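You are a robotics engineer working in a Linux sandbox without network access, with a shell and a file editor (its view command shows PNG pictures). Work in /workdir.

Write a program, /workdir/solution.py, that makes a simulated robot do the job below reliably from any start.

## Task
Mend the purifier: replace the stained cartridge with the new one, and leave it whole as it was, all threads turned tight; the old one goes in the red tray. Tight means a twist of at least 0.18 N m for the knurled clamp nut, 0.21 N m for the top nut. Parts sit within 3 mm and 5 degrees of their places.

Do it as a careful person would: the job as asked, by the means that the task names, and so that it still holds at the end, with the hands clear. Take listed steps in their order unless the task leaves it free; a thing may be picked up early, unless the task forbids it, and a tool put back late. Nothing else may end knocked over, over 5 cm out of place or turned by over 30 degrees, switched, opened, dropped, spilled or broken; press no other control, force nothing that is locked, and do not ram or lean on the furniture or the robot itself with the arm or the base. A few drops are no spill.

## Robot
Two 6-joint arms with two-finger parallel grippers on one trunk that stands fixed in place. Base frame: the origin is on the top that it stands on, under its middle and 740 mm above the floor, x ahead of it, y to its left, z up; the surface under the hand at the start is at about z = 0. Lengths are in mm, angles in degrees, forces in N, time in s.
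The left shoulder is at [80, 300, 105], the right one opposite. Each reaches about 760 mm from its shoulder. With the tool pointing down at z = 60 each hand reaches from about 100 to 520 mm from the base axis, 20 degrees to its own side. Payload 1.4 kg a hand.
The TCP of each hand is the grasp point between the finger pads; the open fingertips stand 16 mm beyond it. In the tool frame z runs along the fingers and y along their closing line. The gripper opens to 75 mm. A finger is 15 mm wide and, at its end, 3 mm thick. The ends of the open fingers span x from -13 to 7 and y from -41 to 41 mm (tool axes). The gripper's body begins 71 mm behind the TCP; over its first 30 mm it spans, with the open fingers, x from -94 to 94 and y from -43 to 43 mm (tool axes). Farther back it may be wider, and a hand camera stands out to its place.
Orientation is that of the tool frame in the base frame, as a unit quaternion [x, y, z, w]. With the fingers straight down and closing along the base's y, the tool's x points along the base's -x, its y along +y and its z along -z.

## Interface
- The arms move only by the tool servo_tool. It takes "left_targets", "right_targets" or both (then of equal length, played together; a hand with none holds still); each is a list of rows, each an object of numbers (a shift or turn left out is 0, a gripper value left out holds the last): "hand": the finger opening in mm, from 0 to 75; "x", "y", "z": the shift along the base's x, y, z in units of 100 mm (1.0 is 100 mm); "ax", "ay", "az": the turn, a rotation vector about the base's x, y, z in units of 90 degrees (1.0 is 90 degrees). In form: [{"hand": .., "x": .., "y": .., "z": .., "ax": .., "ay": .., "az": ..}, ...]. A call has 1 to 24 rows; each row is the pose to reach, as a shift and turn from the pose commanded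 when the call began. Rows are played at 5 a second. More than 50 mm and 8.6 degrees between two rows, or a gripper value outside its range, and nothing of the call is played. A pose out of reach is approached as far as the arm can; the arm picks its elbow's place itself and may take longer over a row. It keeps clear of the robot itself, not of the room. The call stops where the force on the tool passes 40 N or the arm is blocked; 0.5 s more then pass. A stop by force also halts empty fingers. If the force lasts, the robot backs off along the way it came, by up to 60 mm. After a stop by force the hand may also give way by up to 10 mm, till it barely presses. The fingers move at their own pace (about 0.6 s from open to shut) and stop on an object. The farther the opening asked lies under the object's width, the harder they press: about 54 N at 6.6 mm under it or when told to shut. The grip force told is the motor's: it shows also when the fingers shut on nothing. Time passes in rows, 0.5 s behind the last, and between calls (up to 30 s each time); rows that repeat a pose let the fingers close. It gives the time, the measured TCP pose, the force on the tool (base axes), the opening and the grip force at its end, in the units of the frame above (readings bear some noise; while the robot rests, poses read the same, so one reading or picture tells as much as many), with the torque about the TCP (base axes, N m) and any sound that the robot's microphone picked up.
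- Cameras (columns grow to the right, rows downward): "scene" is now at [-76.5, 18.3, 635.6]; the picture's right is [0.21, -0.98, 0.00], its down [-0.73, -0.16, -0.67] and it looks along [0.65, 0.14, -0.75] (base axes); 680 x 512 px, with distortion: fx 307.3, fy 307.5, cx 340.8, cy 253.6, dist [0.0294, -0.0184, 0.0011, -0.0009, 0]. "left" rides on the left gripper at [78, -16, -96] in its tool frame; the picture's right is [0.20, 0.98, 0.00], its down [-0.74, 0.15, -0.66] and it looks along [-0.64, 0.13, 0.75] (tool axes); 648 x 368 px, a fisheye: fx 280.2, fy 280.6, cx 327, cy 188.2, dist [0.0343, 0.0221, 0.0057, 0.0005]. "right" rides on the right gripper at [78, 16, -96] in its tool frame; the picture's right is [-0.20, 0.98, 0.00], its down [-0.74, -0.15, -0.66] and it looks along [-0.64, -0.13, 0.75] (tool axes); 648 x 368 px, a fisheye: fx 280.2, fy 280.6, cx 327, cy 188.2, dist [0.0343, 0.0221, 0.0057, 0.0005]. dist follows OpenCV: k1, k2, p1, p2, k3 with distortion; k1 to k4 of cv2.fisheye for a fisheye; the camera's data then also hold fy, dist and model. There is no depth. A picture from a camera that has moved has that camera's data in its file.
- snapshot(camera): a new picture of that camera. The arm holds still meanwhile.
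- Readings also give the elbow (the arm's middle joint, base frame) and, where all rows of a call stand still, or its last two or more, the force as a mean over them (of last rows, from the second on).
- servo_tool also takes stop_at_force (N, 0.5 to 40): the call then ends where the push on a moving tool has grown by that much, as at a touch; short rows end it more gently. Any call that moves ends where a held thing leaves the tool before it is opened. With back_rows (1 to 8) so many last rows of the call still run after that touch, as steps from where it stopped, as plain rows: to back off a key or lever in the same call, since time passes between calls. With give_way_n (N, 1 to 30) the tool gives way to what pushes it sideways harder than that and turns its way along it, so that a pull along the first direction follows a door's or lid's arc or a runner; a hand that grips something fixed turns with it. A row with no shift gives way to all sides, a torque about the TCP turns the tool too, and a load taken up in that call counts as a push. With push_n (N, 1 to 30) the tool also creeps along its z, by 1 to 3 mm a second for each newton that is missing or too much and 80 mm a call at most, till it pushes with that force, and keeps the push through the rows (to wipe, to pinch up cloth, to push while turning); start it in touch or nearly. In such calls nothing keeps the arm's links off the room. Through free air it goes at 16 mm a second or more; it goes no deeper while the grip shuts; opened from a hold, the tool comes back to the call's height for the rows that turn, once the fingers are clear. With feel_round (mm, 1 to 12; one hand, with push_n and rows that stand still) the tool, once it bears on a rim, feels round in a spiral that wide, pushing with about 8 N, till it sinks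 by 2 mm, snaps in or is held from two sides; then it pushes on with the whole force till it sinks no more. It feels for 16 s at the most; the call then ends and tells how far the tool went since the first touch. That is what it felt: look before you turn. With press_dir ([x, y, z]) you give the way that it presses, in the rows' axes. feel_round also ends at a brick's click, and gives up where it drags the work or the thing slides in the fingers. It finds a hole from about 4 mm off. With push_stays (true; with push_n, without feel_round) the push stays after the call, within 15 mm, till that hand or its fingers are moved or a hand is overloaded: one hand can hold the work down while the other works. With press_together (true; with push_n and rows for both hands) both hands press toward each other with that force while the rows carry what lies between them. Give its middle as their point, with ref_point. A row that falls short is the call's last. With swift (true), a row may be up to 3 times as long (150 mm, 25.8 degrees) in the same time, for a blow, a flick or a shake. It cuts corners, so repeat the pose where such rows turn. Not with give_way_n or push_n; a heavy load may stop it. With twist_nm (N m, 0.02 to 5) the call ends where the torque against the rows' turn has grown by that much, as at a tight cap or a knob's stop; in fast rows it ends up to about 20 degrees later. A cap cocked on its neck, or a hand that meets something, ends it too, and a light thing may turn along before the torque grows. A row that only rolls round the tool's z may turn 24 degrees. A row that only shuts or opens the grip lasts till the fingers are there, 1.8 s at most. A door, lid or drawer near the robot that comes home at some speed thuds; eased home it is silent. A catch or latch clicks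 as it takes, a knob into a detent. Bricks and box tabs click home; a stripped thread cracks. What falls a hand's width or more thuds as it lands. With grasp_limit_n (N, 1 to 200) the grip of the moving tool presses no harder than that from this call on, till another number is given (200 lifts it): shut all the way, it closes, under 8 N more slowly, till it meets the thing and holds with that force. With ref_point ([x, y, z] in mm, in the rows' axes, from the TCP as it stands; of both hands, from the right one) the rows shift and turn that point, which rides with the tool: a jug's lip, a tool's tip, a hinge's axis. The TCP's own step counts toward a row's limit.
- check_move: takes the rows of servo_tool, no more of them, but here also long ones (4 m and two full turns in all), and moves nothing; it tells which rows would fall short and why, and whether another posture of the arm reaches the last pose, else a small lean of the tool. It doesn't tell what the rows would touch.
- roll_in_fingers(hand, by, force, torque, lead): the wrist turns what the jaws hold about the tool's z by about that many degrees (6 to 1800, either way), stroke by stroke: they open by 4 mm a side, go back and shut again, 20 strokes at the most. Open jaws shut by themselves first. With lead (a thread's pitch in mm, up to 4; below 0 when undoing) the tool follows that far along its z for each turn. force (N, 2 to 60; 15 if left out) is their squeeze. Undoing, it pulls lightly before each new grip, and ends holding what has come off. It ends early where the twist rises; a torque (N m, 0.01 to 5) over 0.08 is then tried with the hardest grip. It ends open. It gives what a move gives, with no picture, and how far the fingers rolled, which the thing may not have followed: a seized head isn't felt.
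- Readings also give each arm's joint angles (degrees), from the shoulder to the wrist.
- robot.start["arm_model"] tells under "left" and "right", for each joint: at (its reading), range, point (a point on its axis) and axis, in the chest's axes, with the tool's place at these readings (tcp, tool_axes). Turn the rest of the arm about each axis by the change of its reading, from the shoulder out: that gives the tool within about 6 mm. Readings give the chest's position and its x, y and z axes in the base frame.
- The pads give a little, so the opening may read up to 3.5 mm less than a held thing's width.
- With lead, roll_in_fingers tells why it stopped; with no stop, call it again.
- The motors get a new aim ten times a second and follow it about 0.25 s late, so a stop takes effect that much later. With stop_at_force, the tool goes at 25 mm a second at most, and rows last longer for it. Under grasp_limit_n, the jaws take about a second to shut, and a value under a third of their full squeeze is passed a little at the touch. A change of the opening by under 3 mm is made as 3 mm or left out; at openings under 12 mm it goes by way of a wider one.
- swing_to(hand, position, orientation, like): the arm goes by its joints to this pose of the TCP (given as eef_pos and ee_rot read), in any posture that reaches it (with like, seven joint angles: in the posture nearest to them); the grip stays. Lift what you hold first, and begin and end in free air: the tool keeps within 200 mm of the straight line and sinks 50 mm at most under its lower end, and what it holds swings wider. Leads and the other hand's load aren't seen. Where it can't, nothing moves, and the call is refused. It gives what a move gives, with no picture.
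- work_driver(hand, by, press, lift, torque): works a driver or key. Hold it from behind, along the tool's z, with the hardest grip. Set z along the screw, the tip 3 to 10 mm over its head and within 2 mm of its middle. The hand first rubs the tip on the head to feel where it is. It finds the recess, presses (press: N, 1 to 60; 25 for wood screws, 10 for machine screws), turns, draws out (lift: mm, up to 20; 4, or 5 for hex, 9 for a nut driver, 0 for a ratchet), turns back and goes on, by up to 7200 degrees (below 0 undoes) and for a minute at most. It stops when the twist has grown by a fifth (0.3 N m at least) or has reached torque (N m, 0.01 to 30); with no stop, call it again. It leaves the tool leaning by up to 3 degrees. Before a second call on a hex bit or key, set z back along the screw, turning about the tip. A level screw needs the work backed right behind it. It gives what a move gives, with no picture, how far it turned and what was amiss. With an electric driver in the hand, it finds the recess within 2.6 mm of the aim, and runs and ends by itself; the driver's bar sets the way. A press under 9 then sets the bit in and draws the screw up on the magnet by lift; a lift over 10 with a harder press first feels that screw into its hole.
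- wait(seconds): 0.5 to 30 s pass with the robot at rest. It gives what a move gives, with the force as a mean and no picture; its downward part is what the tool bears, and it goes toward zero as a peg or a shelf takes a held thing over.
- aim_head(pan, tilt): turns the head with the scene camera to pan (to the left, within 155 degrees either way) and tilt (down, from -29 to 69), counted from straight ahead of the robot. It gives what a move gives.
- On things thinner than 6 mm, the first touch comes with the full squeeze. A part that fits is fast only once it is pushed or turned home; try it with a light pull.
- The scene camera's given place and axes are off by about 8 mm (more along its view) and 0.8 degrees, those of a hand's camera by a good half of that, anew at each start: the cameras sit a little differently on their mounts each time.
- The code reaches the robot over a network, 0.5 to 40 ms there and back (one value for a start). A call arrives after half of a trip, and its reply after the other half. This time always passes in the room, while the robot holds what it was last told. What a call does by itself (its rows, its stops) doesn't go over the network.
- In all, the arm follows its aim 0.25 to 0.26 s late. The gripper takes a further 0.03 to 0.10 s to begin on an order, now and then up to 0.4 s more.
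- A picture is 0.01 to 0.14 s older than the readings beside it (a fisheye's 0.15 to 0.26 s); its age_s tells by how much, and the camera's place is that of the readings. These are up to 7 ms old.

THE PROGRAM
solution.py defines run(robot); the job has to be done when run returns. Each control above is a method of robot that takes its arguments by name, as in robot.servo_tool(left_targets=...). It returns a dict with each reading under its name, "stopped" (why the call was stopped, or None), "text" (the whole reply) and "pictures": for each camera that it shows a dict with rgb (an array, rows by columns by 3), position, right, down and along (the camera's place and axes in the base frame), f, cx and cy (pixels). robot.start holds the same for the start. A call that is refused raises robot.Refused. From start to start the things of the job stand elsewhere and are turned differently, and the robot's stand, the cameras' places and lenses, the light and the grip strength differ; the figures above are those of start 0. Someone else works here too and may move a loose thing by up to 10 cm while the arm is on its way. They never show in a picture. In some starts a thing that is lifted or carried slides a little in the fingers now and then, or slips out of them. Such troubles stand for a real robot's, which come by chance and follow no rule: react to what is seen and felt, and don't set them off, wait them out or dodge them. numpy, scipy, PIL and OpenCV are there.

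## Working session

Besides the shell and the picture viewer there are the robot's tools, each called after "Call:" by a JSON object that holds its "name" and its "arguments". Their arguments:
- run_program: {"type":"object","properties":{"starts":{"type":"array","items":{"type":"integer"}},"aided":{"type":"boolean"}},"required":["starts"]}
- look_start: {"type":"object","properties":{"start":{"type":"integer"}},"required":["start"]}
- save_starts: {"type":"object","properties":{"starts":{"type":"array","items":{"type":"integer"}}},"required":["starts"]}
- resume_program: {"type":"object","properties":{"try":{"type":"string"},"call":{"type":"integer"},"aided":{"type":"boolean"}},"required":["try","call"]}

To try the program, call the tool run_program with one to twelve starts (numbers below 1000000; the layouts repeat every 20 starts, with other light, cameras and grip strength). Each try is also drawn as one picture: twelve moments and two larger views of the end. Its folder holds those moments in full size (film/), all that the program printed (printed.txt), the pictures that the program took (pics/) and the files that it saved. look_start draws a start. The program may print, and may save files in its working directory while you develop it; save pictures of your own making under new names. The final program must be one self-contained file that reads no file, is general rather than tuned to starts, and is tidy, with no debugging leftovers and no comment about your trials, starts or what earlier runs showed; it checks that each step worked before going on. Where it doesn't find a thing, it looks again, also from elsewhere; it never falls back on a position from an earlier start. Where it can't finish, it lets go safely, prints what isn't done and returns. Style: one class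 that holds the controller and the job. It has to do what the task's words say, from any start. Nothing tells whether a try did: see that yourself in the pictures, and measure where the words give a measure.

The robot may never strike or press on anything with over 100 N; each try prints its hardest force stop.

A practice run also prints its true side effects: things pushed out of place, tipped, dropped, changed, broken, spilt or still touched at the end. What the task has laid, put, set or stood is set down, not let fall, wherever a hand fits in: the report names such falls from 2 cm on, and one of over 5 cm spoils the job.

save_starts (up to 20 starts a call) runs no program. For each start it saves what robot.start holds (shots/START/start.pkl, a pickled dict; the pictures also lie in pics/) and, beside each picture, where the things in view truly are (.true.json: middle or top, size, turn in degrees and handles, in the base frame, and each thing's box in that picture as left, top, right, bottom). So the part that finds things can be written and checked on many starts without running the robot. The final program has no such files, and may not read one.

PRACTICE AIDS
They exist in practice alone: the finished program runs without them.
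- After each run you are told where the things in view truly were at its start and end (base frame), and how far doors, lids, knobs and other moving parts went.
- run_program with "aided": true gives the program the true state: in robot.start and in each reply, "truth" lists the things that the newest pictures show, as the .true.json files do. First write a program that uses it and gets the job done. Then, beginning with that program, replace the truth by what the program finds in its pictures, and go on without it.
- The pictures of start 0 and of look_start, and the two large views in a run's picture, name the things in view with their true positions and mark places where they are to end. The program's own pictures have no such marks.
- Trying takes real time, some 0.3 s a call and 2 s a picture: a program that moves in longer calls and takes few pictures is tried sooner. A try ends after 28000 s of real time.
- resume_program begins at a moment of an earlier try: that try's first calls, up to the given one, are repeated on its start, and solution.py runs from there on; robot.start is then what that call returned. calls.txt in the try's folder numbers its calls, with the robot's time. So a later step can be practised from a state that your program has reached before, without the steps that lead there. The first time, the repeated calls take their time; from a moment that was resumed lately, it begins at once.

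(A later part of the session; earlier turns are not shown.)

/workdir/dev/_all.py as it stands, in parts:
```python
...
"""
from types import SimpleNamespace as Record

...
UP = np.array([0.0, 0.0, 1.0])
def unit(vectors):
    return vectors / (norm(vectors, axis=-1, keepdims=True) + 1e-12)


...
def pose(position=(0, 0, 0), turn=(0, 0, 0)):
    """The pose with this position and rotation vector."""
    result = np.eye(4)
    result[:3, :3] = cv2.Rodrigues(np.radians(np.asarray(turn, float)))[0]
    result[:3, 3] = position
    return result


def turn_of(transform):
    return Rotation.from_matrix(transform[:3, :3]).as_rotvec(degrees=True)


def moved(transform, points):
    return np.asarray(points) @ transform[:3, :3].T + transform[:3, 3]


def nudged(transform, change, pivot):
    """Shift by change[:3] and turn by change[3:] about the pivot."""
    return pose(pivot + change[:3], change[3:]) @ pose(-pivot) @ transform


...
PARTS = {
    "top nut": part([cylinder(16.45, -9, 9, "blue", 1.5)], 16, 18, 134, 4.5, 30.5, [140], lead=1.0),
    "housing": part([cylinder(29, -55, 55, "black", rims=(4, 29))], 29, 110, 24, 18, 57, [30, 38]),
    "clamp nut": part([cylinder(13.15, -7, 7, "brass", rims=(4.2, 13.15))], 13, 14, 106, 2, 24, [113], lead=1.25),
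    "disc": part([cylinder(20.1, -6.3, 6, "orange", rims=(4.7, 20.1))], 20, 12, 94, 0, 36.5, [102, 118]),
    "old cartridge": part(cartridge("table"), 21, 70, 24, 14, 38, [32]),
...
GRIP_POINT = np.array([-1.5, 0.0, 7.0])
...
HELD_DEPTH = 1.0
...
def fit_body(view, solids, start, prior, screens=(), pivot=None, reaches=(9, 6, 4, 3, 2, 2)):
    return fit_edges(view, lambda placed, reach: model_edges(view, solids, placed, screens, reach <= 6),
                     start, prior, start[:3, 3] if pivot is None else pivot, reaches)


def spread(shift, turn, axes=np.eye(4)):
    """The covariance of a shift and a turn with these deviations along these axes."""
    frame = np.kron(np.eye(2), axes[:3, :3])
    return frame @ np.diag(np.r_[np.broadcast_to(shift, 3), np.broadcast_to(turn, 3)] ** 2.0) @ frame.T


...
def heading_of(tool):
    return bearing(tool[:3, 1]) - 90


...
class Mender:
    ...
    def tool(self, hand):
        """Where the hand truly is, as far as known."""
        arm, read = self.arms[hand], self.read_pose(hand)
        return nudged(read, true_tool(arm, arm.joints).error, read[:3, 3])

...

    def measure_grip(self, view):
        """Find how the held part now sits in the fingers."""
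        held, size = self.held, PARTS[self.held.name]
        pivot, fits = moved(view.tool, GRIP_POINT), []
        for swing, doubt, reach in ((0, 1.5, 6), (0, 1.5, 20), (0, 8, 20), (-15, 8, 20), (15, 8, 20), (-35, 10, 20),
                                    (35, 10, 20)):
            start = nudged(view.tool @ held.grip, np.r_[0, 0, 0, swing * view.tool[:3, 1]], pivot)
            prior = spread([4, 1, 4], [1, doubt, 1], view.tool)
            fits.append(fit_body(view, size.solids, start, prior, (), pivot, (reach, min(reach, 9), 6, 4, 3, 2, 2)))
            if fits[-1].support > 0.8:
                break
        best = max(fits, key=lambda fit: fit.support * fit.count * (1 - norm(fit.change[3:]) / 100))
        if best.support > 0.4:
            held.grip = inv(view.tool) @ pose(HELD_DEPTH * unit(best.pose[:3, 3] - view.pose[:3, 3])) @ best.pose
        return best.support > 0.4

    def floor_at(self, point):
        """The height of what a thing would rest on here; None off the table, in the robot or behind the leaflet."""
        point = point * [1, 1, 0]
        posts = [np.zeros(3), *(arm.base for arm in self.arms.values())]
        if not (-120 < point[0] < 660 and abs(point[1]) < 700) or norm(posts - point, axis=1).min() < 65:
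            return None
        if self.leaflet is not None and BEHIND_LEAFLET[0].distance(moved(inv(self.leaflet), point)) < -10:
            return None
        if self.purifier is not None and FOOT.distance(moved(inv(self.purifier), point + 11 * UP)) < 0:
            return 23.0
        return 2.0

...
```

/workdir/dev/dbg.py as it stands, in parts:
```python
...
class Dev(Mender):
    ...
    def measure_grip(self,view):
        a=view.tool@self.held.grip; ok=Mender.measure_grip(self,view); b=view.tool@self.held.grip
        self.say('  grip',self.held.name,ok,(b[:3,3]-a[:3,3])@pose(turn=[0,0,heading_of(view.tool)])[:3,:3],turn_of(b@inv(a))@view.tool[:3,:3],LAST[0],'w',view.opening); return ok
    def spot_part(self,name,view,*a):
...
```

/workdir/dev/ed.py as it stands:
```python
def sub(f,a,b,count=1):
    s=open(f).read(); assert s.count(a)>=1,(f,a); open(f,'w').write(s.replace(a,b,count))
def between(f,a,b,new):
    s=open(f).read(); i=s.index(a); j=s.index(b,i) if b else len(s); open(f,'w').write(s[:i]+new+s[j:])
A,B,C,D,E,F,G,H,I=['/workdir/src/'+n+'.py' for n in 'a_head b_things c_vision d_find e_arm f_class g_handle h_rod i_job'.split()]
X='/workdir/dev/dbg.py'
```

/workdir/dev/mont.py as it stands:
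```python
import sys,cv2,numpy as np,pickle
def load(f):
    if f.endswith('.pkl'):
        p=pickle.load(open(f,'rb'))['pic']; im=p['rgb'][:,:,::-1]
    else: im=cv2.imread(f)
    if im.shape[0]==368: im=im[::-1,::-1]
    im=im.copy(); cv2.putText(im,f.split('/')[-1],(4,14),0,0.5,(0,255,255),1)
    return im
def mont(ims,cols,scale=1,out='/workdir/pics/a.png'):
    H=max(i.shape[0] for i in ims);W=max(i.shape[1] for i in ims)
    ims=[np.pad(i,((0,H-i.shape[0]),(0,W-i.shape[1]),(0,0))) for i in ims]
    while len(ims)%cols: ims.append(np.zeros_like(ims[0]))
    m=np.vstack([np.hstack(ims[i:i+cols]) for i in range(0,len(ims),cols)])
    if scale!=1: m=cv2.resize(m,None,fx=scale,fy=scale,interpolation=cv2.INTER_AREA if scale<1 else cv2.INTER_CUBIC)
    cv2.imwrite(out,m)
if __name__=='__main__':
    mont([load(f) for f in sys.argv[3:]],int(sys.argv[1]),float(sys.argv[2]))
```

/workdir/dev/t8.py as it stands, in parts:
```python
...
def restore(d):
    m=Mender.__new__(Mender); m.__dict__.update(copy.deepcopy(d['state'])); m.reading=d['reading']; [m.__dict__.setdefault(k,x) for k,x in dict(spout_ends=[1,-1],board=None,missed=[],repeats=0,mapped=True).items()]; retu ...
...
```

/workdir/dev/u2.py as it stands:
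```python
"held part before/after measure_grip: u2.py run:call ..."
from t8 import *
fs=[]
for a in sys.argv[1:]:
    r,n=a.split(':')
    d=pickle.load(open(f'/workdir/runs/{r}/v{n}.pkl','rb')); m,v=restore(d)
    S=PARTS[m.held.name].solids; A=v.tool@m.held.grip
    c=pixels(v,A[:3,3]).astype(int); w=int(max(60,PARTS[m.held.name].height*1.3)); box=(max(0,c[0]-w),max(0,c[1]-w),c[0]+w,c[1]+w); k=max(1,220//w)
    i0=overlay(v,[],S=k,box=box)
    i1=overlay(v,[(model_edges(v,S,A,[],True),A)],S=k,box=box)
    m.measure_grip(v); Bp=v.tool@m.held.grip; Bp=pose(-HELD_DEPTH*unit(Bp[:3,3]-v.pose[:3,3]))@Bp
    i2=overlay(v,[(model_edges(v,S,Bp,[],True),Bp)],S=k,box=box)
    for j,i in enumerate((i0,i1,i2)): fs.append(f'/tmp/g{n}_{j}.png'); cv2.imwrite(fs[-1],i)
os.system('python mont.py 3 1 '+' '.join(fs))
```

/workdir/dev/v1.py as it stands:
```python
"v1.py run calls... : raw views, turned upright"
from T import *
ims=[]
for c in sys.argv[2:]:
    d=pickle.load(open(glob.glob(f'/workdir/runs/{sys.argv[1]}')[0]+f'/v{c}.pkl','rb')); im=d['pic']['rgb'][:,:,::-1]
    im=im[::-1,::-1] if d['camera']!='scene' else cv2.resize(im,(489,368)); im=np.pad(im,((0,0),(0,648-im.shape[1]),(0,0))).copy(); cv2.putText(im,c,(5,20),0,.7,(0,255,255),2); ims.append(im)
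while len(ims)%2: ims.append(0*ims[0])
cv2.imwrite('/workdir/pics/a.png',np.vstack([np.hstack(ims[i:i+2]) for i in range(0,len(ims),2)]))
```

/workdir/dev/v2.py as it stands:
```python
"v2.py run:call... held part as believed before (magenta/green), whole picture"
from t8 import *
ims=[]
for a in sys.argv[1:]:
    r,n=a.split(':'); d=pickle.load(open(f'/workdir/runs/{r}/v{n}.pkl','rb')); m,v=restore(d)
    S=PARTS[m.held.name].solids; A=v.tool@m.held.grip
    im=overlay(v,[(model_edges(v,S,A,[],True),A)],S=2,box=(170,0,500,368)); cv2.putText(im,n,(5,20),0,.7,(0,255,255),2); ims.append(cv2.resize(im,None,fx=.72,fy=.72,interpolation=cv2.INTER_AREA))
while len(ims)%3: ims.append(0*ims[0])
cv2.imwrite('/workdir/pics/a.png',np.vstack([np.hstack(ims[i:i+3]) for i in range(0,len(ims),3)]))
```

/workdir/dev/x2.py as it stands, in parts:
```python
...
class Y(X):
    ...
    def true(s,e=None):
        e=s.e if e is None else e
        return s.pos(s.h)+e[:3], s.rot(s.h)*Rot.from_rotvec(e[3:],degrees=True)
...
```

View /workdir/pics/a.png

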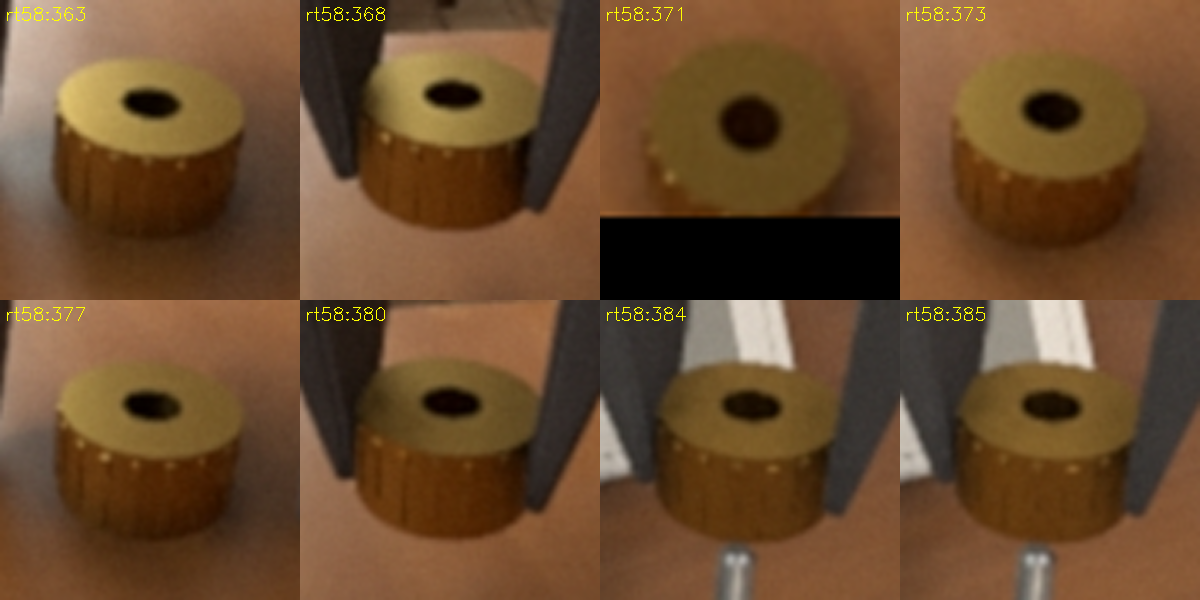

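```bash
cd /workdir; python - <<'E'
import json
for n in (1,0):
    d=json.load(open(f'shots/{n}/pics/000_scene.true.json'))
    print({k:v for k,v in d.items() if k!='things'})
    for t in d['things'][:4]: print(t)
E
grep -h "GATE clamp" runs/0[12][672]_*/log.txt | cut -c1-100 | awk '{print $(NF-2),$(NF-1),$NF}' | tr '\n' ';'; cd dev; python v1.py 022_start58 143 147; python - <<'E'
import pickle,cv2,glob
d=pickle.load(open('/workdir/runs/022_start57/v21.pkl','rb')) if glob.glob('/workdir/runs/022_start57/v21.pkl') else None
print(sorted(int(f.split('/v')[-1][:-4]) for f in glob.glob('/workdir/runs/022_start57/v*.pkl'))[:20])
E
```

```text
{'time_s': 0.0}
{'name': 'purifier foot', 'centre': [242.0, -68.0, 72.0], 'size': [160.0, 110.0, 144.0], 'yaw': -122.0, 'tilt': 0, 'foot_top_z': [0.0, 144.0], 'box': [330, 245, 423, 312]}
{'name': 'new cartridge', 'centre': [276.0, 286.0, 19.0], 'size': [42.0, 42.0, 70.0], 'yaw': -169.0, 'tilt': 90, 'foot_top_z': [-8.0, 47.0], 'box': [191, 253, 230, 277]}
{'name': 'purifier housing', 'centre': [248.0, -58.0, 79.0], 'size': [58.0, 58.0, 110.0], 'yaw': -122.0, 'tilt': 0, 'foot_top_z': [24.0, 134.0], 'box': [355, 233, 389, 285]}
{'name': 'top nut', 'centre': [248.0, -58.0, 143.0], 'size': [32.0, 32.0, 18.0], 'yaw': -122.0, 'tilt': 0, 'foot_top_z': [134.0, 152.0], 'box': [364, 233, 383, 253]}
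{'time_s': 0.0}
{'name': 'purifier foot', 'centre': [288.0, 121.0, 72.0], 'size': [160.0, 110.0, 144.0], 'yaw': -60.0, 'tilt': 0, 'foot_top_z': [0.0, 144.0], 'box': [298, 264, 366, 339]}
{'name': 'new cartridge', 'centre': [345.0, 313.0, 43.0], 'size': [42.0, 42.0, 70.0], 'yaw': 16.0, 'tilt': 0, 'foot_top_z': [8.0, 78.0], 'box': [254, 252, 277, 284]}
{'name': 'purifier housing', 'centre': [282.0, 131.0, 79.0], 'size': [58.0, 58.0, 110.0], 'yaw': -60.0, 'tilt': 0, 'foot_top_z': [24.0, 134.0], 'box': [315, 268, 343, 317]}
{'name': 'top nut', 'centre': [282.0, 131.0, 143.0], 'size': [32.0, 32.0, 18.0], 'yaw': -60.0, 'tilt': 0, 'foot_top_z': [134.0, 152.0], 'box': [321, 268, 337, 285]}
-0.6 0.1 139.7];-1. 0.4 138.9];2.8 0.1 111.8];2.5 -0.4 112.3];0.8 -0. 105.1];1.2 -0. 112.9];1. -0.2 105.3];2.2 -0.5 112.2];-0.1 112. ];0.8 -0. 104.9];3. -0.4 111.7];1.7 0.1 112.8];2.8 -0.7 111.9];2.9 -0.3 111.3];2.2 -0.2 112.2];0.4 113. ];2.2 -0.6 112.3];2.3 -0.1 112.4];-0.4 113. ];2.1 -0.4 112.4];1.1 -0. 112.2];2. -0. 112.];1.5 0.2 113.2];1. 0.3 105.6];0.7 -0.1 112.9];[5, 7, 9, 13, 15, 17, 18, 20, 22, 25, 28, 32, 38, 43, 52, 55, 91, 94, 100, 103]
```

Call:
{"name": "look_start", "arguments": {"start": 16}}

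```text
clock: 0.0
left_eef_pos: [397.6, 297.0, 125.0]
left_ee_rot: [0.001, 1.0, -0.002, -0.01]
left_ft_force: [0.0, 1.0, 0.4]
left_ft_torque: [-0.03, 0.0, -0.03]
left_gripper_width: 75.0
left_grip_force: 0.0
left_joint angles: [0.4, 25.8, 0.0, 73.1, 82.2, 89.8, 0.3]
left_elbow: [195.1, 299.0, 343.0]
right_eef_pos: [398.2, -296.9, 120.1]
right_ee_rot: [-0.001, 1.0, 0.002, -0.014]
right_ft_force: [0.0, -0.1, 1.0]
right_ft_torque: [-0.04, 0.04, 0.0]
right_gripper_width: 75.0
right_grip_force: 0.1
right_joint angles: [0.4, 26.4, 0.0, 73.4, 81.8, 89.8, 0.3]
right_elbow: [197.1, -299.0, 340.9]
chest position: [0.1, -0.1, 105.0]
chest axes: [[1.0, 0.0, 0.0], [0.0, 1.0, 0.0], [0.0, 0.0, 1.0]]
head pan, tilt: [-23.2, 65.6]
pictures: runs/023_start16/pics/000_scene.png, runs/023_start16/pics/000_right.png, runs/023_start16/pics/000_left.png
```

```bash
cd /workdir/runs; grep "GATE clamp" 0[12][672]_*/log.txt | grep -E " 10[45]\.[0-9]" | cut -c1-120; for f in $(grep -l -E "GATE clamp.* 10[45]\.[0-9]" 0[12][672]_*/log.txt | head -3); do echo $f; grep -B5 -A12 -E "GATE clamp.* 10[45]\.[0-9]" $f | grep -v "regrip\|sight\|grip clamp" | cut -c1-150; done
```

```text
017_start25/log.txt:[313 t524]   GATE clamp nut 113.25 calls 2 [  0.8  -0.  105.1]
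017_start25/log.txt:[434 t776]   GATE clamp nut 113.25 calls 2 [  1.   -0.2 105.3]
017_start30/log.txt:[348 t559]   GATE clamp nut 113.25 calls 2 [  0.8  -0.  104.9]
022_start58/log.txt:[400 t610]   GATE clamp nut 113.25 calls 13 [  1.    0.3 105.6]
017_start25/log.txt
[310 t521]   before shut clamp nut [  0.9  -0.7 117.2] hd -29.9 F [0.6, 0.3, 0.7] T [0.0, 0.03, -0.01] w 48.3
[311 t523]   shut [ -0.5  -0.  106.3] hd -30.2 F [-0.2, -1.2, 2.1] T [0.26, 0.01, -0.04] w 24.3
[312 t524]     down clamp nut [ -0.4  -0.3 106.1] F [ 0.2 -0.1  6.9]
[313 t524]   GATE clamp nut 113.25 calls 2 [  0.8  -0.  105.1]
[314 t526]   ! servo_tool stopped in row 5 (left hand): the torque grew by the amount asked; the commanded pose is now the measured one {}
[314 t526]   turn -11 h105.0 (-3, 5) stopped in row 5 (left hand): the torque grew by the amount asked; the commanded pose is now the measured one [  
[316 t529]   ! servo_tool stopped in row 3 (left hand): the torque grew by the amount asked; the commanded pose is now the measured one {}
[316 t529]   turn -14 h105.0 (-3, 5) stopped in row 3 (left hand): the torque grew by the amount asked; the commanded pose is now the measured one [  
[319 t532]   on rod clamp nut False -0.98 s0.36 n29
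[319 t532] SETBACK RuntimeError('the clamp nut is not on its seat') ['step:1539', 'put_on:1491']
[319 t532] checkpoint stack ['clamp nut'] held None fitted 2 wall 1166
[320 t536]   travel left [341.  139.  172.1] hd -29 pitch 20 miss [ 1.2 -1.  -0.7] w 48.3
[321 t536]   on rod clamp nut True -0.18 s0.40 n32
--
[431 t775]   before shut clamp nut [ -0.3  -0.2 117.8] hd -29.9 F [1.4, 0.7, -0.1] T [-0.01, 0.01, -0.02] w 48.0
[432 t776]   shut [  0.   -1.  106.7] hd -29.9 F [0.4, 0.5, 0.5] T [-0.21, 0.23, 0.0] w 24.6
[433 t776]     down clamp nut [  0.6  -0.7 106.5] F [ 0.6 -0.3  4.7]
[434 t776]   GATE clamp nut 113.25 calls 2 [  1.   -0.2 105.3]
[435 t778]   ! servo_tool stopped in row 2 (left hand): the torque grew by the amount asked; the commanded pose is now the measured one {}
[435 t778]   turn 0 h105.3 (-3, 5) stopped in row 2 (left hand): the torque grew by the amount asked; the commanded pose is now the measured one [  1.
[437 t781]   ! servo_tool stopped in row 3 (left hand): the torque grew by the amount asked; the commanded pose is now the measured one {}
[437 t781]   turn -3 h105.3 (-3, 5) stopped in row 3 (left hand): the torque grew by the amount asked; the commanded pose is now the measured one [  0
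[440 t784]   on rod clamp nut True -0.99 s0.42 n34
[440 t784] checkpoint stack ['clamp nut'] held None fitted 3 wall 1782
[441 t787]   travel left [356.3 300.2 147.7] hd 1 pitch 20 miss [ 2.  -0.8 -0.3] w 74.7
[442 t787]   spot housing True [359.6 300.4  54.2] [0. 0. 1.] ['0.72/0.61', '0.33/0.18', '0.33/0.17', '0.31/0.26', '0.30/0.24']
[447 t792]   spot housing True [358.  299.8  55.5] [0. 0. 1.] ['0.70/0.72', '0.38/0.29', '0.21/0.06']
[450 t795]   before shut housing [ 13.5 162.7  93.5] hd 0.0 F [-0.5, 0.0, 0.4] T [0.01, 0.01, 0.0] w 74.7
017_start30/log.txt
[345 t557]   before shut clamp nut [ -0.4   0.  116.8] hd -26.9 F [-0.9, -0.2, 0.1] T [-0.02, 0.0, -0.02] w 47.9
[346 t558]   shut [ -0.6  -0.3 105.3] hd -26.8 F [0.4, 0.3, -0.3] T [-0.17, 0.06, 0.03] w 24.1
[347 t559]     down clamp nut [ -0.3  -0.6 104.9] F [0.8 0.6 4.5]
[348 t559]   GATE clamp nut 113.25 calls 2 [  0.8  -0.  104.9]
[349 t560]   ! servo_tool stopped in row 2 (left hand): the torque grew by the amount asked; the commanded pose is now the measured one {}
[349 t560]   turn -0 h104.9 (-3, 5) stopped in row 2 (left hand): the torque grew by the amount asked; the commanded pose is now the measured one [  0
[351 t564]   ! servo_tool stopped in row 2 (left hand): the torque grew by the amount asked; the commanded pose is now the measured one {}
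[351 t564]   turn -2 h104.9 (-3, 5) stopped in row 2 (left hand): the torque grew by the amount asked; the commanded pose is now the measured one [  0
[354 t566]   on rod clamp nut False -1.09 s0.35 n28
[354 t566] SETBACK RuntimeError('the clamp nut is not on its seat') ['step:1539', 'put_on:1491']
[354 t566] checkpoint stack ['clamp nut'] held None fitted 2 wall 1223
[355 t570]   travel left [400.8 129.2 172.1] hd -27 pitch 20 miss [ 0.5 -1.9 -1.6] w 47.7
[356 t570]   on rod clamp nut False -1.09 s0.31 n25
022_start58/log.txt
[397 t608]     down clamp nut [  1.3   0.  107.5] F [0.3 0.9 0.3]
[398 t609]     down clamp nut [  1.6  -0.6 105.2] F [2.9 1.6 4.3]
[399 t610]     down clamp nut [  1.7   0.  105.3] F [ 0.6 -0.2  3.1]
[400 t610]   GATE clamp nut 113.25 calls 13 [  1.    0.3 105.6]
[401 t612]   turn -80 h105.3 (-3, 22) None [ -0.6   0.6 105.5] hd -128.6 F [-1.8, 1.0, -0.1] T [0.02, -0.03, -0.01] w 24.2
[403 t617]   turn -240 h104.8 (-3, 22) None [ -0.4   0.5 107.1] hd -128.6 F [0.9, 0.1, 2.4] T [0.01, -0.05, -0.01] w 24.8
[405 t623]   turn -400 h104.2 (-3, 22) None [ -1.1  -0.4 106.3] hd -128.9 F [-0.8, 0.2, 1.4] T [0.05, -0.02, 0.05] w 23.6
[407 t628]   turn -560 h103.6 (-3, 22) None [ -1.7  -1.4 105.4] hd -128.7 F [-0.6, 1.0, 1.9] T [0.05, 0.01, 0.02] w 24.5
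[409 t634]   turn -719 h103.1 (-3, 22) None [  0.4   1.  104.8] hd -128.2 F [0.3, 0.0, 3.5] T [0.04, 0.05, 0.0] w 24.5
[411 t640]   turn -879 h102.5 (-3, 22) None [  0.6   1.8 105. ] hd -128.5 F [-0.6, 1.3, 2.1] T [0.02, 0.05, 0.04] w 23.2
```

```bash
cd /workdir/runs; sed -n '/^\[7[0-9] /,/^\[172 /p' 022_start44/log.txt | grep -v " turn \| regrip" | cut -c1-170 | head -50; cd ../dev; ls ../runs/022_start44 | grep -E "^v(1[56])[0-9].pkl" | tr '\n' ' '; python u2.py 022_start44:162
```

```text
[74 t124]   grip top nut True [ 0.6 -0.2 -1.2] [ 0.3 -0.8 -0.1] s1.00 n38 w 30.7
[74 t124] checkpoint stack ['housing'] held top nut fitted 0 wall 335
[75 t129]   travel right [158.4 -43.9  57.3] hd 69 pitch 19 miss [-0.4 -0.4  0.6] w 30.7
[76 t129]   grip top nut True [ 0.9  0.2 -0.4] [ 0.1  0.1 -0. ] s0.97 n36 w 30.7
[79 t132]   press 1.0 [-198.     0.3    1. ] hd 69.1 F [-1.6, -0.1, 3.7] T [-0.07, -0.02, -0.02] w 30.6
[81 t135] checkpoint stack ['housing'] held None fitted 0 wall 361
[82 t139]   travel right [353.4 -41.2 171.6] hd 11 pitch 26 miss [0.2 2.6 0.6] w 74.6
[83 t139]   sight right 179 [ 0.3  0.9 -0.8] [-0.5  0.3 -0. ] s0.78 n179 drift [-0.2 -1.2] 0.4
[87 t143]   sight right 281 [ 0.4 -1.  -1.1] [-0.2 -0.2 -0.1] s0.81 n281 drift [-0.5  0.7] 0.1
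[90 t146]   before shut housing [ -0.2   0.6 117.7] hd 11.0 F [0.5, 0.3, 1.2] T [0.0, 0.02, 0.01] w 74.6
[91 t147]   shut [-0.3  0.5 25.5] hd 10.9 F [-0.6, 0.6, 0.3] T [0.0, 0.05, 0.01] w 55.7
[93 t150]   grip housing True [-0.2 -0.8 -2.6] [ 0.6  1.4 -0.4] s0.33 n42 w 55.7
[93 t150] checkpoint stack ['clamp nut'] held housing fitted 0 wall 395
[95 t159]   travel right [ 276.2 -496.2  150.1] hd -42 pitch 27 miss [-0.6  2.1 -1. ] w 55.7
[96 t159]   grip housing True [-0.4  0.2  0.1] [-0.2 -0.6 -0.1] s0.94 n186 w 55.7
[99 t163]   press 0.9 [ -76.3 -459.8    0.9] hd -42.1 F [0.2, 0.6, -0.4] T [-0.01, 0.05, 0.0] w 55.7
[101 t165] checkpoint stack ['clamp nut'] held None fitted 0 wall 430
[102 t171]   travel right [354.2 -43.4 172.1] hd 41 pitch 20 miss [-0.6  0.4 -0.2] w 47.7
[103 t171]   sight right 270 [ 0.2 -0.4 -0.2] [ 0.2 -0.2  0.1] s0.73 n270 drift [-0.1  0.4] -0.2
[105 t172]   sight right 356 [-0.5  0.3 -0.4] [ 0.  -0.3  0.1] s0.75 n356 drift [ 0.3 -0.2] -0.1
[108 t175]   before shut clamp nut [  0.8  -0.8 118.9] hd 41.0 F [2.3, 2.1, 1.4] T [-0.04, 0.02, 0.0] w 47.7
[109 t176]   shut [ -0.4   0.8 106.6] hd 41.2 F [0.3, 0.6, 1.1] T [0.02, 0.03, 0.08] w 24.0
[141 t262]   grip clamp nut True [ 2.1 -0.5 -1.5] [-0.1  0.5  0. ] s0.93 n56 w 23.3
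[141 t262] checkpoint stack ['disc'] held clamp nut fitted 0 wall 668
[142 t266]   travel right [ 234.7 -102.8   53.5] hd 33 pitch 20 miss [-0.7  1.  -1.1] w 23.3
[143 t266]   grip clamp nut True [-0.9  0.2  0.5] [-0.3 -0.1  0.1] s0.97 n58 w 23.3
[147 t271]   press 0.6 [-115.3  -57.6    0.6] hd 33.1 F [-0.1, 0.5, 1.4] T [-0.04, 0.01, -0.02] w 23.3
[149 t273] checkpoint stack ['disc'] held None fitted 0 wall 685
[150 t276]   travel right [353.5 -41.5 172.1] hd 11 pitch 20 miss [-0.2  0.1  2.7] w 62.3
[151 t276]   sight right 261 [-0.2  0.   0.3] [ 0.1  0.1 -0. ] s0.79 n261 drift [ 0.5 -0.1] -0.0
[154 t278]   sight right 379 [ 0.5 -0.  -0.8] [ 0.2 -0.1 -0.1] s0.80 n379 drift [-0.4  0. ] 0.1
[157 t281]   before shut disc [  0.   -0.2 106.7] hd 10.9 F [0.0, 0.2, 0.4] T [0.0, 0.01, -0.02] w 62.3
[158 t283]   shut [ 0.4  0.2 94. ] hd 11.4 F [0.6, 0.2, -0.8] T [-0.06, 0.01, 0.03] w 38.1
[160 t285]   grip disc True [ 0.6 -0.4 -0.5] [-0.1  1.3  0. ] s0.92 n77 w 38.1
[160 t285] checkpoint stack ['old cartridge'] held disc fitted 0 wall 702
[161 t290]   travel right [158.4  75.6  50.5] hd 75 pitch 21 miss [ 0.7 -0.1 -0.2] w 38.0
[162 t290]   grip disc True [-0.9  0.3  0.7] [-0.2 34.2  0.2] s0.47 n40 w 38.0
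[162 t290] SETBACK RuntimeError('there is no room to set the disc down') ['step:1617', 'park:1347']
[162 t290] checkpoint stack ['old cartridge'] held disc fitted 0 wall 717
[162 t290] SETBACK RuntimeError('there is no room to set the disc down') ['step:1617', 'park:1347']
[162 t290] checkpoint stack ['old cartridge'] held disc fitted 0 wall 723
[164 t310]   travel right [ 268.4 -336.8  196.3] hd -9 pitch 16 miss [-0.1  1.  -0.3] w 38.0
[166 t311]   spot new cartridge True [321.2 161.5  37. ] [0. 0. 1.] ['1.00/0.91']
[166 t311]   spot top nut True [158.7 -42.3  10. ] [0. 0. 1.] ['0.86/1.00', '0.85/1.00', '0.79/0.65', '0.23/0.71', '0.22/0.56']
[166 t311]   spot housing True [ 284.3 -503.4   55.9] [0. 0. 1.] ['1.00/0.88']
[166 t311]   spot clamp nut True [240.3 -99.3   7.6] [0. 0. 1.] ['1.00/0.98']
[166 t311]   spot tray True [ 297.2 -308.    -0. ] ['1.00/1.00']
[166 t311] checkpoint stack ['old cartridge'] held disc fitted 0 wall 767
[166 t311] SETBACK RuntimeError('there is no room to set the disc down') ['step:1617', 'park:1347']
[166 t311] checkpoint stack ['old cartridge'] held disc fitted 0 wall 773
v151.pkl v154.pkl v160.pkl v162.pkl v166.pkl v168.pkl 
```

View /workdir/pics/a.png

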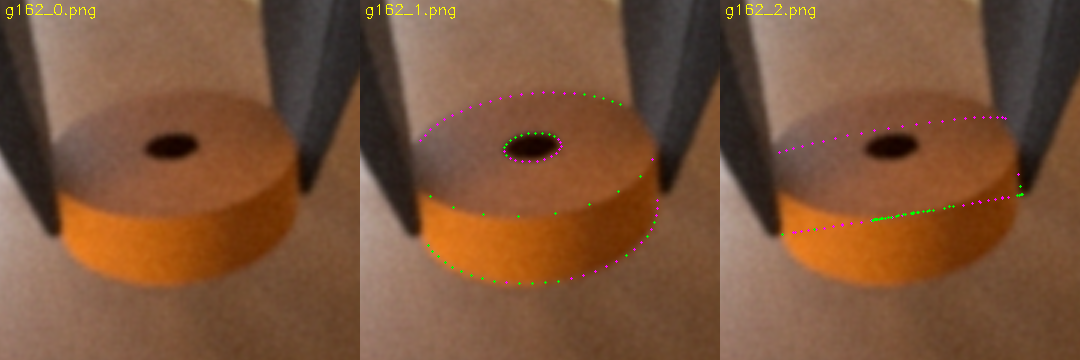

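```bash
cd /workdir/dev
python - <<'E'
from ed import *
between(F,"    def measure_grip","    def floor_at",'''    def measure_grip(self, view):
        """Find how the held part now sits in the fingers: it may have slid down or swung."""
        held, pivot = self.held, moved(view.tool, GRIP_POINT)

        def fitted(slid, swing, doubt, reach):
            start = nudged(view.tool @ held.grip, np.r_[-slid * UP, swing * view.tool[:3, 1]], pivot)
            prior = spread([4, 1, 4], [1, doubt, 1], view.tool)
            return fit_body(view, PARTS[held.name].solids, start, prior, (), pivot, (reach, 6, 6, 4, 3, 2, 2))

        best = fitted(0, 0, 1.5, 6)
        needed = 1.25 * best.count
        for swing, slid in product((0, -14, 14, -28, 28), (0, 7, 14, 21, -7)):
            if best.support > 0.8:
                break
            fit = fitted(slid, swing, 6 if swing else 2.5, 12)
            if fit.support > 0.62 and fit.count > needed:
                best, needed = fit, fit.count
        if best.support > 0.4:
            held.grip = inv(view.tool) @ pose(HELD_DEPTH * unit(best.pose[:3, 3] - view.pose[:3, 3])) @ best.pose
        return best.support

''')
sub(A,"from types import","from itertools import product\nfrom types import")
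sub(X,"self.held.name,ok,(b[:3,3]","self.held.name,f'S{ok:.2f}',(b[:3,3]")
E
cat > w1.py <<'E'
"re-run measure_grip on logged views"
from t8 import *
from multiprocessing import Pool
def job(a):
    f,n=a; d=pickle.load(open(f'{f}/v{n}.pkl','rb')); m,v=restore(d); t=time.time()
    if not m.held: return
    a=v.tool@m.held.grip; s=m.measure_grip(v); b=v.tool@m.held.grip
    sh=(b[:3,3]-a[:3,3])@pose(turn=[0,0,heading_of(v.tool)])[:3,:3]; tu=turn_of(b@inv(a))@v.tool[:3,:3]
    return f[14:],n,m.held.name,round(s,2),sh,round(tu[1],1),round(time.time()-t,1)
jobs=[(f,int(g[1])) for f in sorted(glob.glob('/workdir/runs/'+sys.argv[1])) for l in open(f+'/log.txt') if (g:=re.match(r'\[(\d+) t\d+\]\s+grip ',l))]
R=[r for r in Pool(2).map(job,jobs) if r]
print(len(R),'views; slow',sum(r[6]>1 for r in R),'max',max(r[6] for r in R))
for r in R:
    if r[3]<.5 or norm(r[4])>4.5 or abs(r[5])>5: print(*r)
E
OMP_NUM_THREADS=1 timeout 550 python w1.py '022_*'
```

```text
406 views; slow 25 max 1.5
022_start44 162 disc 0.45 [-0.8  -0.17  0.18] 0.7 0.7
022_start52 222 new cartridge 0.94 [ -1.56   1.42 -19.2 ] -0.3 0.2
022_start57 109 housing 0.93 [  1.1    0.38 -26.39] 3.8 0.2
022_start57 111 housing 0.87 [  0.47  -0.09 -23.44] 1.2 0.1
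022_start57 120 housing 0.78 [  5.9    0.18 -21.5 ] -5.9 0.9
022_start57 122 housing 0.68 [  0.12   0.08 -20.94] 0.4 0.9
022_start57 126 housing 0.87 [ -3.55  -0.47 -16.25] 4.2 0.1
022_start58 89 housing 0.91 [  3.47   0.03 -16.47] -4.3 0.1
022_start58 92 housing 0.87 [ -0.63  -0.11 -15.05] 0.9 0.1
022_start58 99 housing 0.93 [ -3.31  -0.48 -14.81] 3.9 0.1
022_start58 108 housing 0.75 [ -2.88  -0.2  -18.02] 4.5 0.9
022_start58 116 housing 0.8 [ -1.05   0.01 -18.54] 3.5 0.9
022_start58 125 housing 0.81 [ -6.41  -0.51 -17.55] 5.1 0.1
022_start58 134 housing 0.63 [ -5.45   0.2  -18.46] 8.3 0.9
022_start58 143 housing 0.84 [ -5.91   0.15 -18.01] 8.3 0.1
022_start58 147 housing 0.89 [ -0.11   0.13 -14.99] 0.6 0.1
022_start58 154 housing 0.92 [ -0.68   0.16 -12.21] 0.7 0.1
022_start58 161 housing 0.68 [-5.08 -0.1  -3.05] 4.5 0.8
022_start58 170 housing 0.85 [ -2.67   0.53 -11.15] 4.7 0.1
```

```bash
cd /workdir/runs; for f in 022_*/log.txt; do echo -n "${f:9:2}: "; for p in "new cartridge" disc "clamp nut" housing "top nut"; do echo -n "$(grep -c "RUB $p" $f) "; done; echo -n " | "; grep "on rod" $f | awk '{printf "%s ", $(NF-2)}'; echo -n " | "; grep -E "^\[[0-9]+ t[0-9]+\]   turn .*stopped" $f | awk '{printf "%s ", $4}'; echo; done; cd ../dev; python v2.py 022_start57:109 022_start52:222 022_start52:380
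```

```text
41: 2 1 0 0 0  | -0.79 -0.06 0.04 -0.1 -0.54  | -2191 -2194 -2173 -2176 
43: 1 0 0 0 0  | -0.31 0.84 -0.12 0.35 -1.02  | -2175 -2183 -2165 -2167 
44: 0 0 0 0 0  |  | 
48: 0 3 0 1 0  | -0.45 -0.0 -0.65 -0.01 -0.9  | -2184 -2185 -2167 -2176 
50: 0 1 0 0 2  | -0.99 -0.03 0.31 -0.41 -0.61  | -2199 -2201 -2174 -2176 
52: 0 1 1 1 0  | 0.2 0.43 0.42 -0.06 -0.37  | -2173 -2191 -2169 -2172 
53: 0 0 1 0 0  | -0.52 -0.07 -0.64 -0.53 -0.69  | -2192 -2219 -2175 -2176 
54: 1 0 1 0 0  | -0.78 -0.23 -0.17 0.11 -1.25  | -2183 -2186 -2172 -2174 
55: 1 0 1 0 0  | -0.72 -0.22 -0.2 -0.47 -0.81  | -2183 -2231 -2237 -2174 -2177 
57: 0 0 0 1 0  | 7.49 7.18 -0.11 0.03 -0.33 0.41 -0.96  | -2198 -2202 -2169 -2172 
58: 1 1 1 0 0  | -1.44 0.41  | 
59: 0 1 0 0 0  | -0.49 0.24 0.27 0.28 -0.79  | -2196 -2216 -2163 -2165 
```

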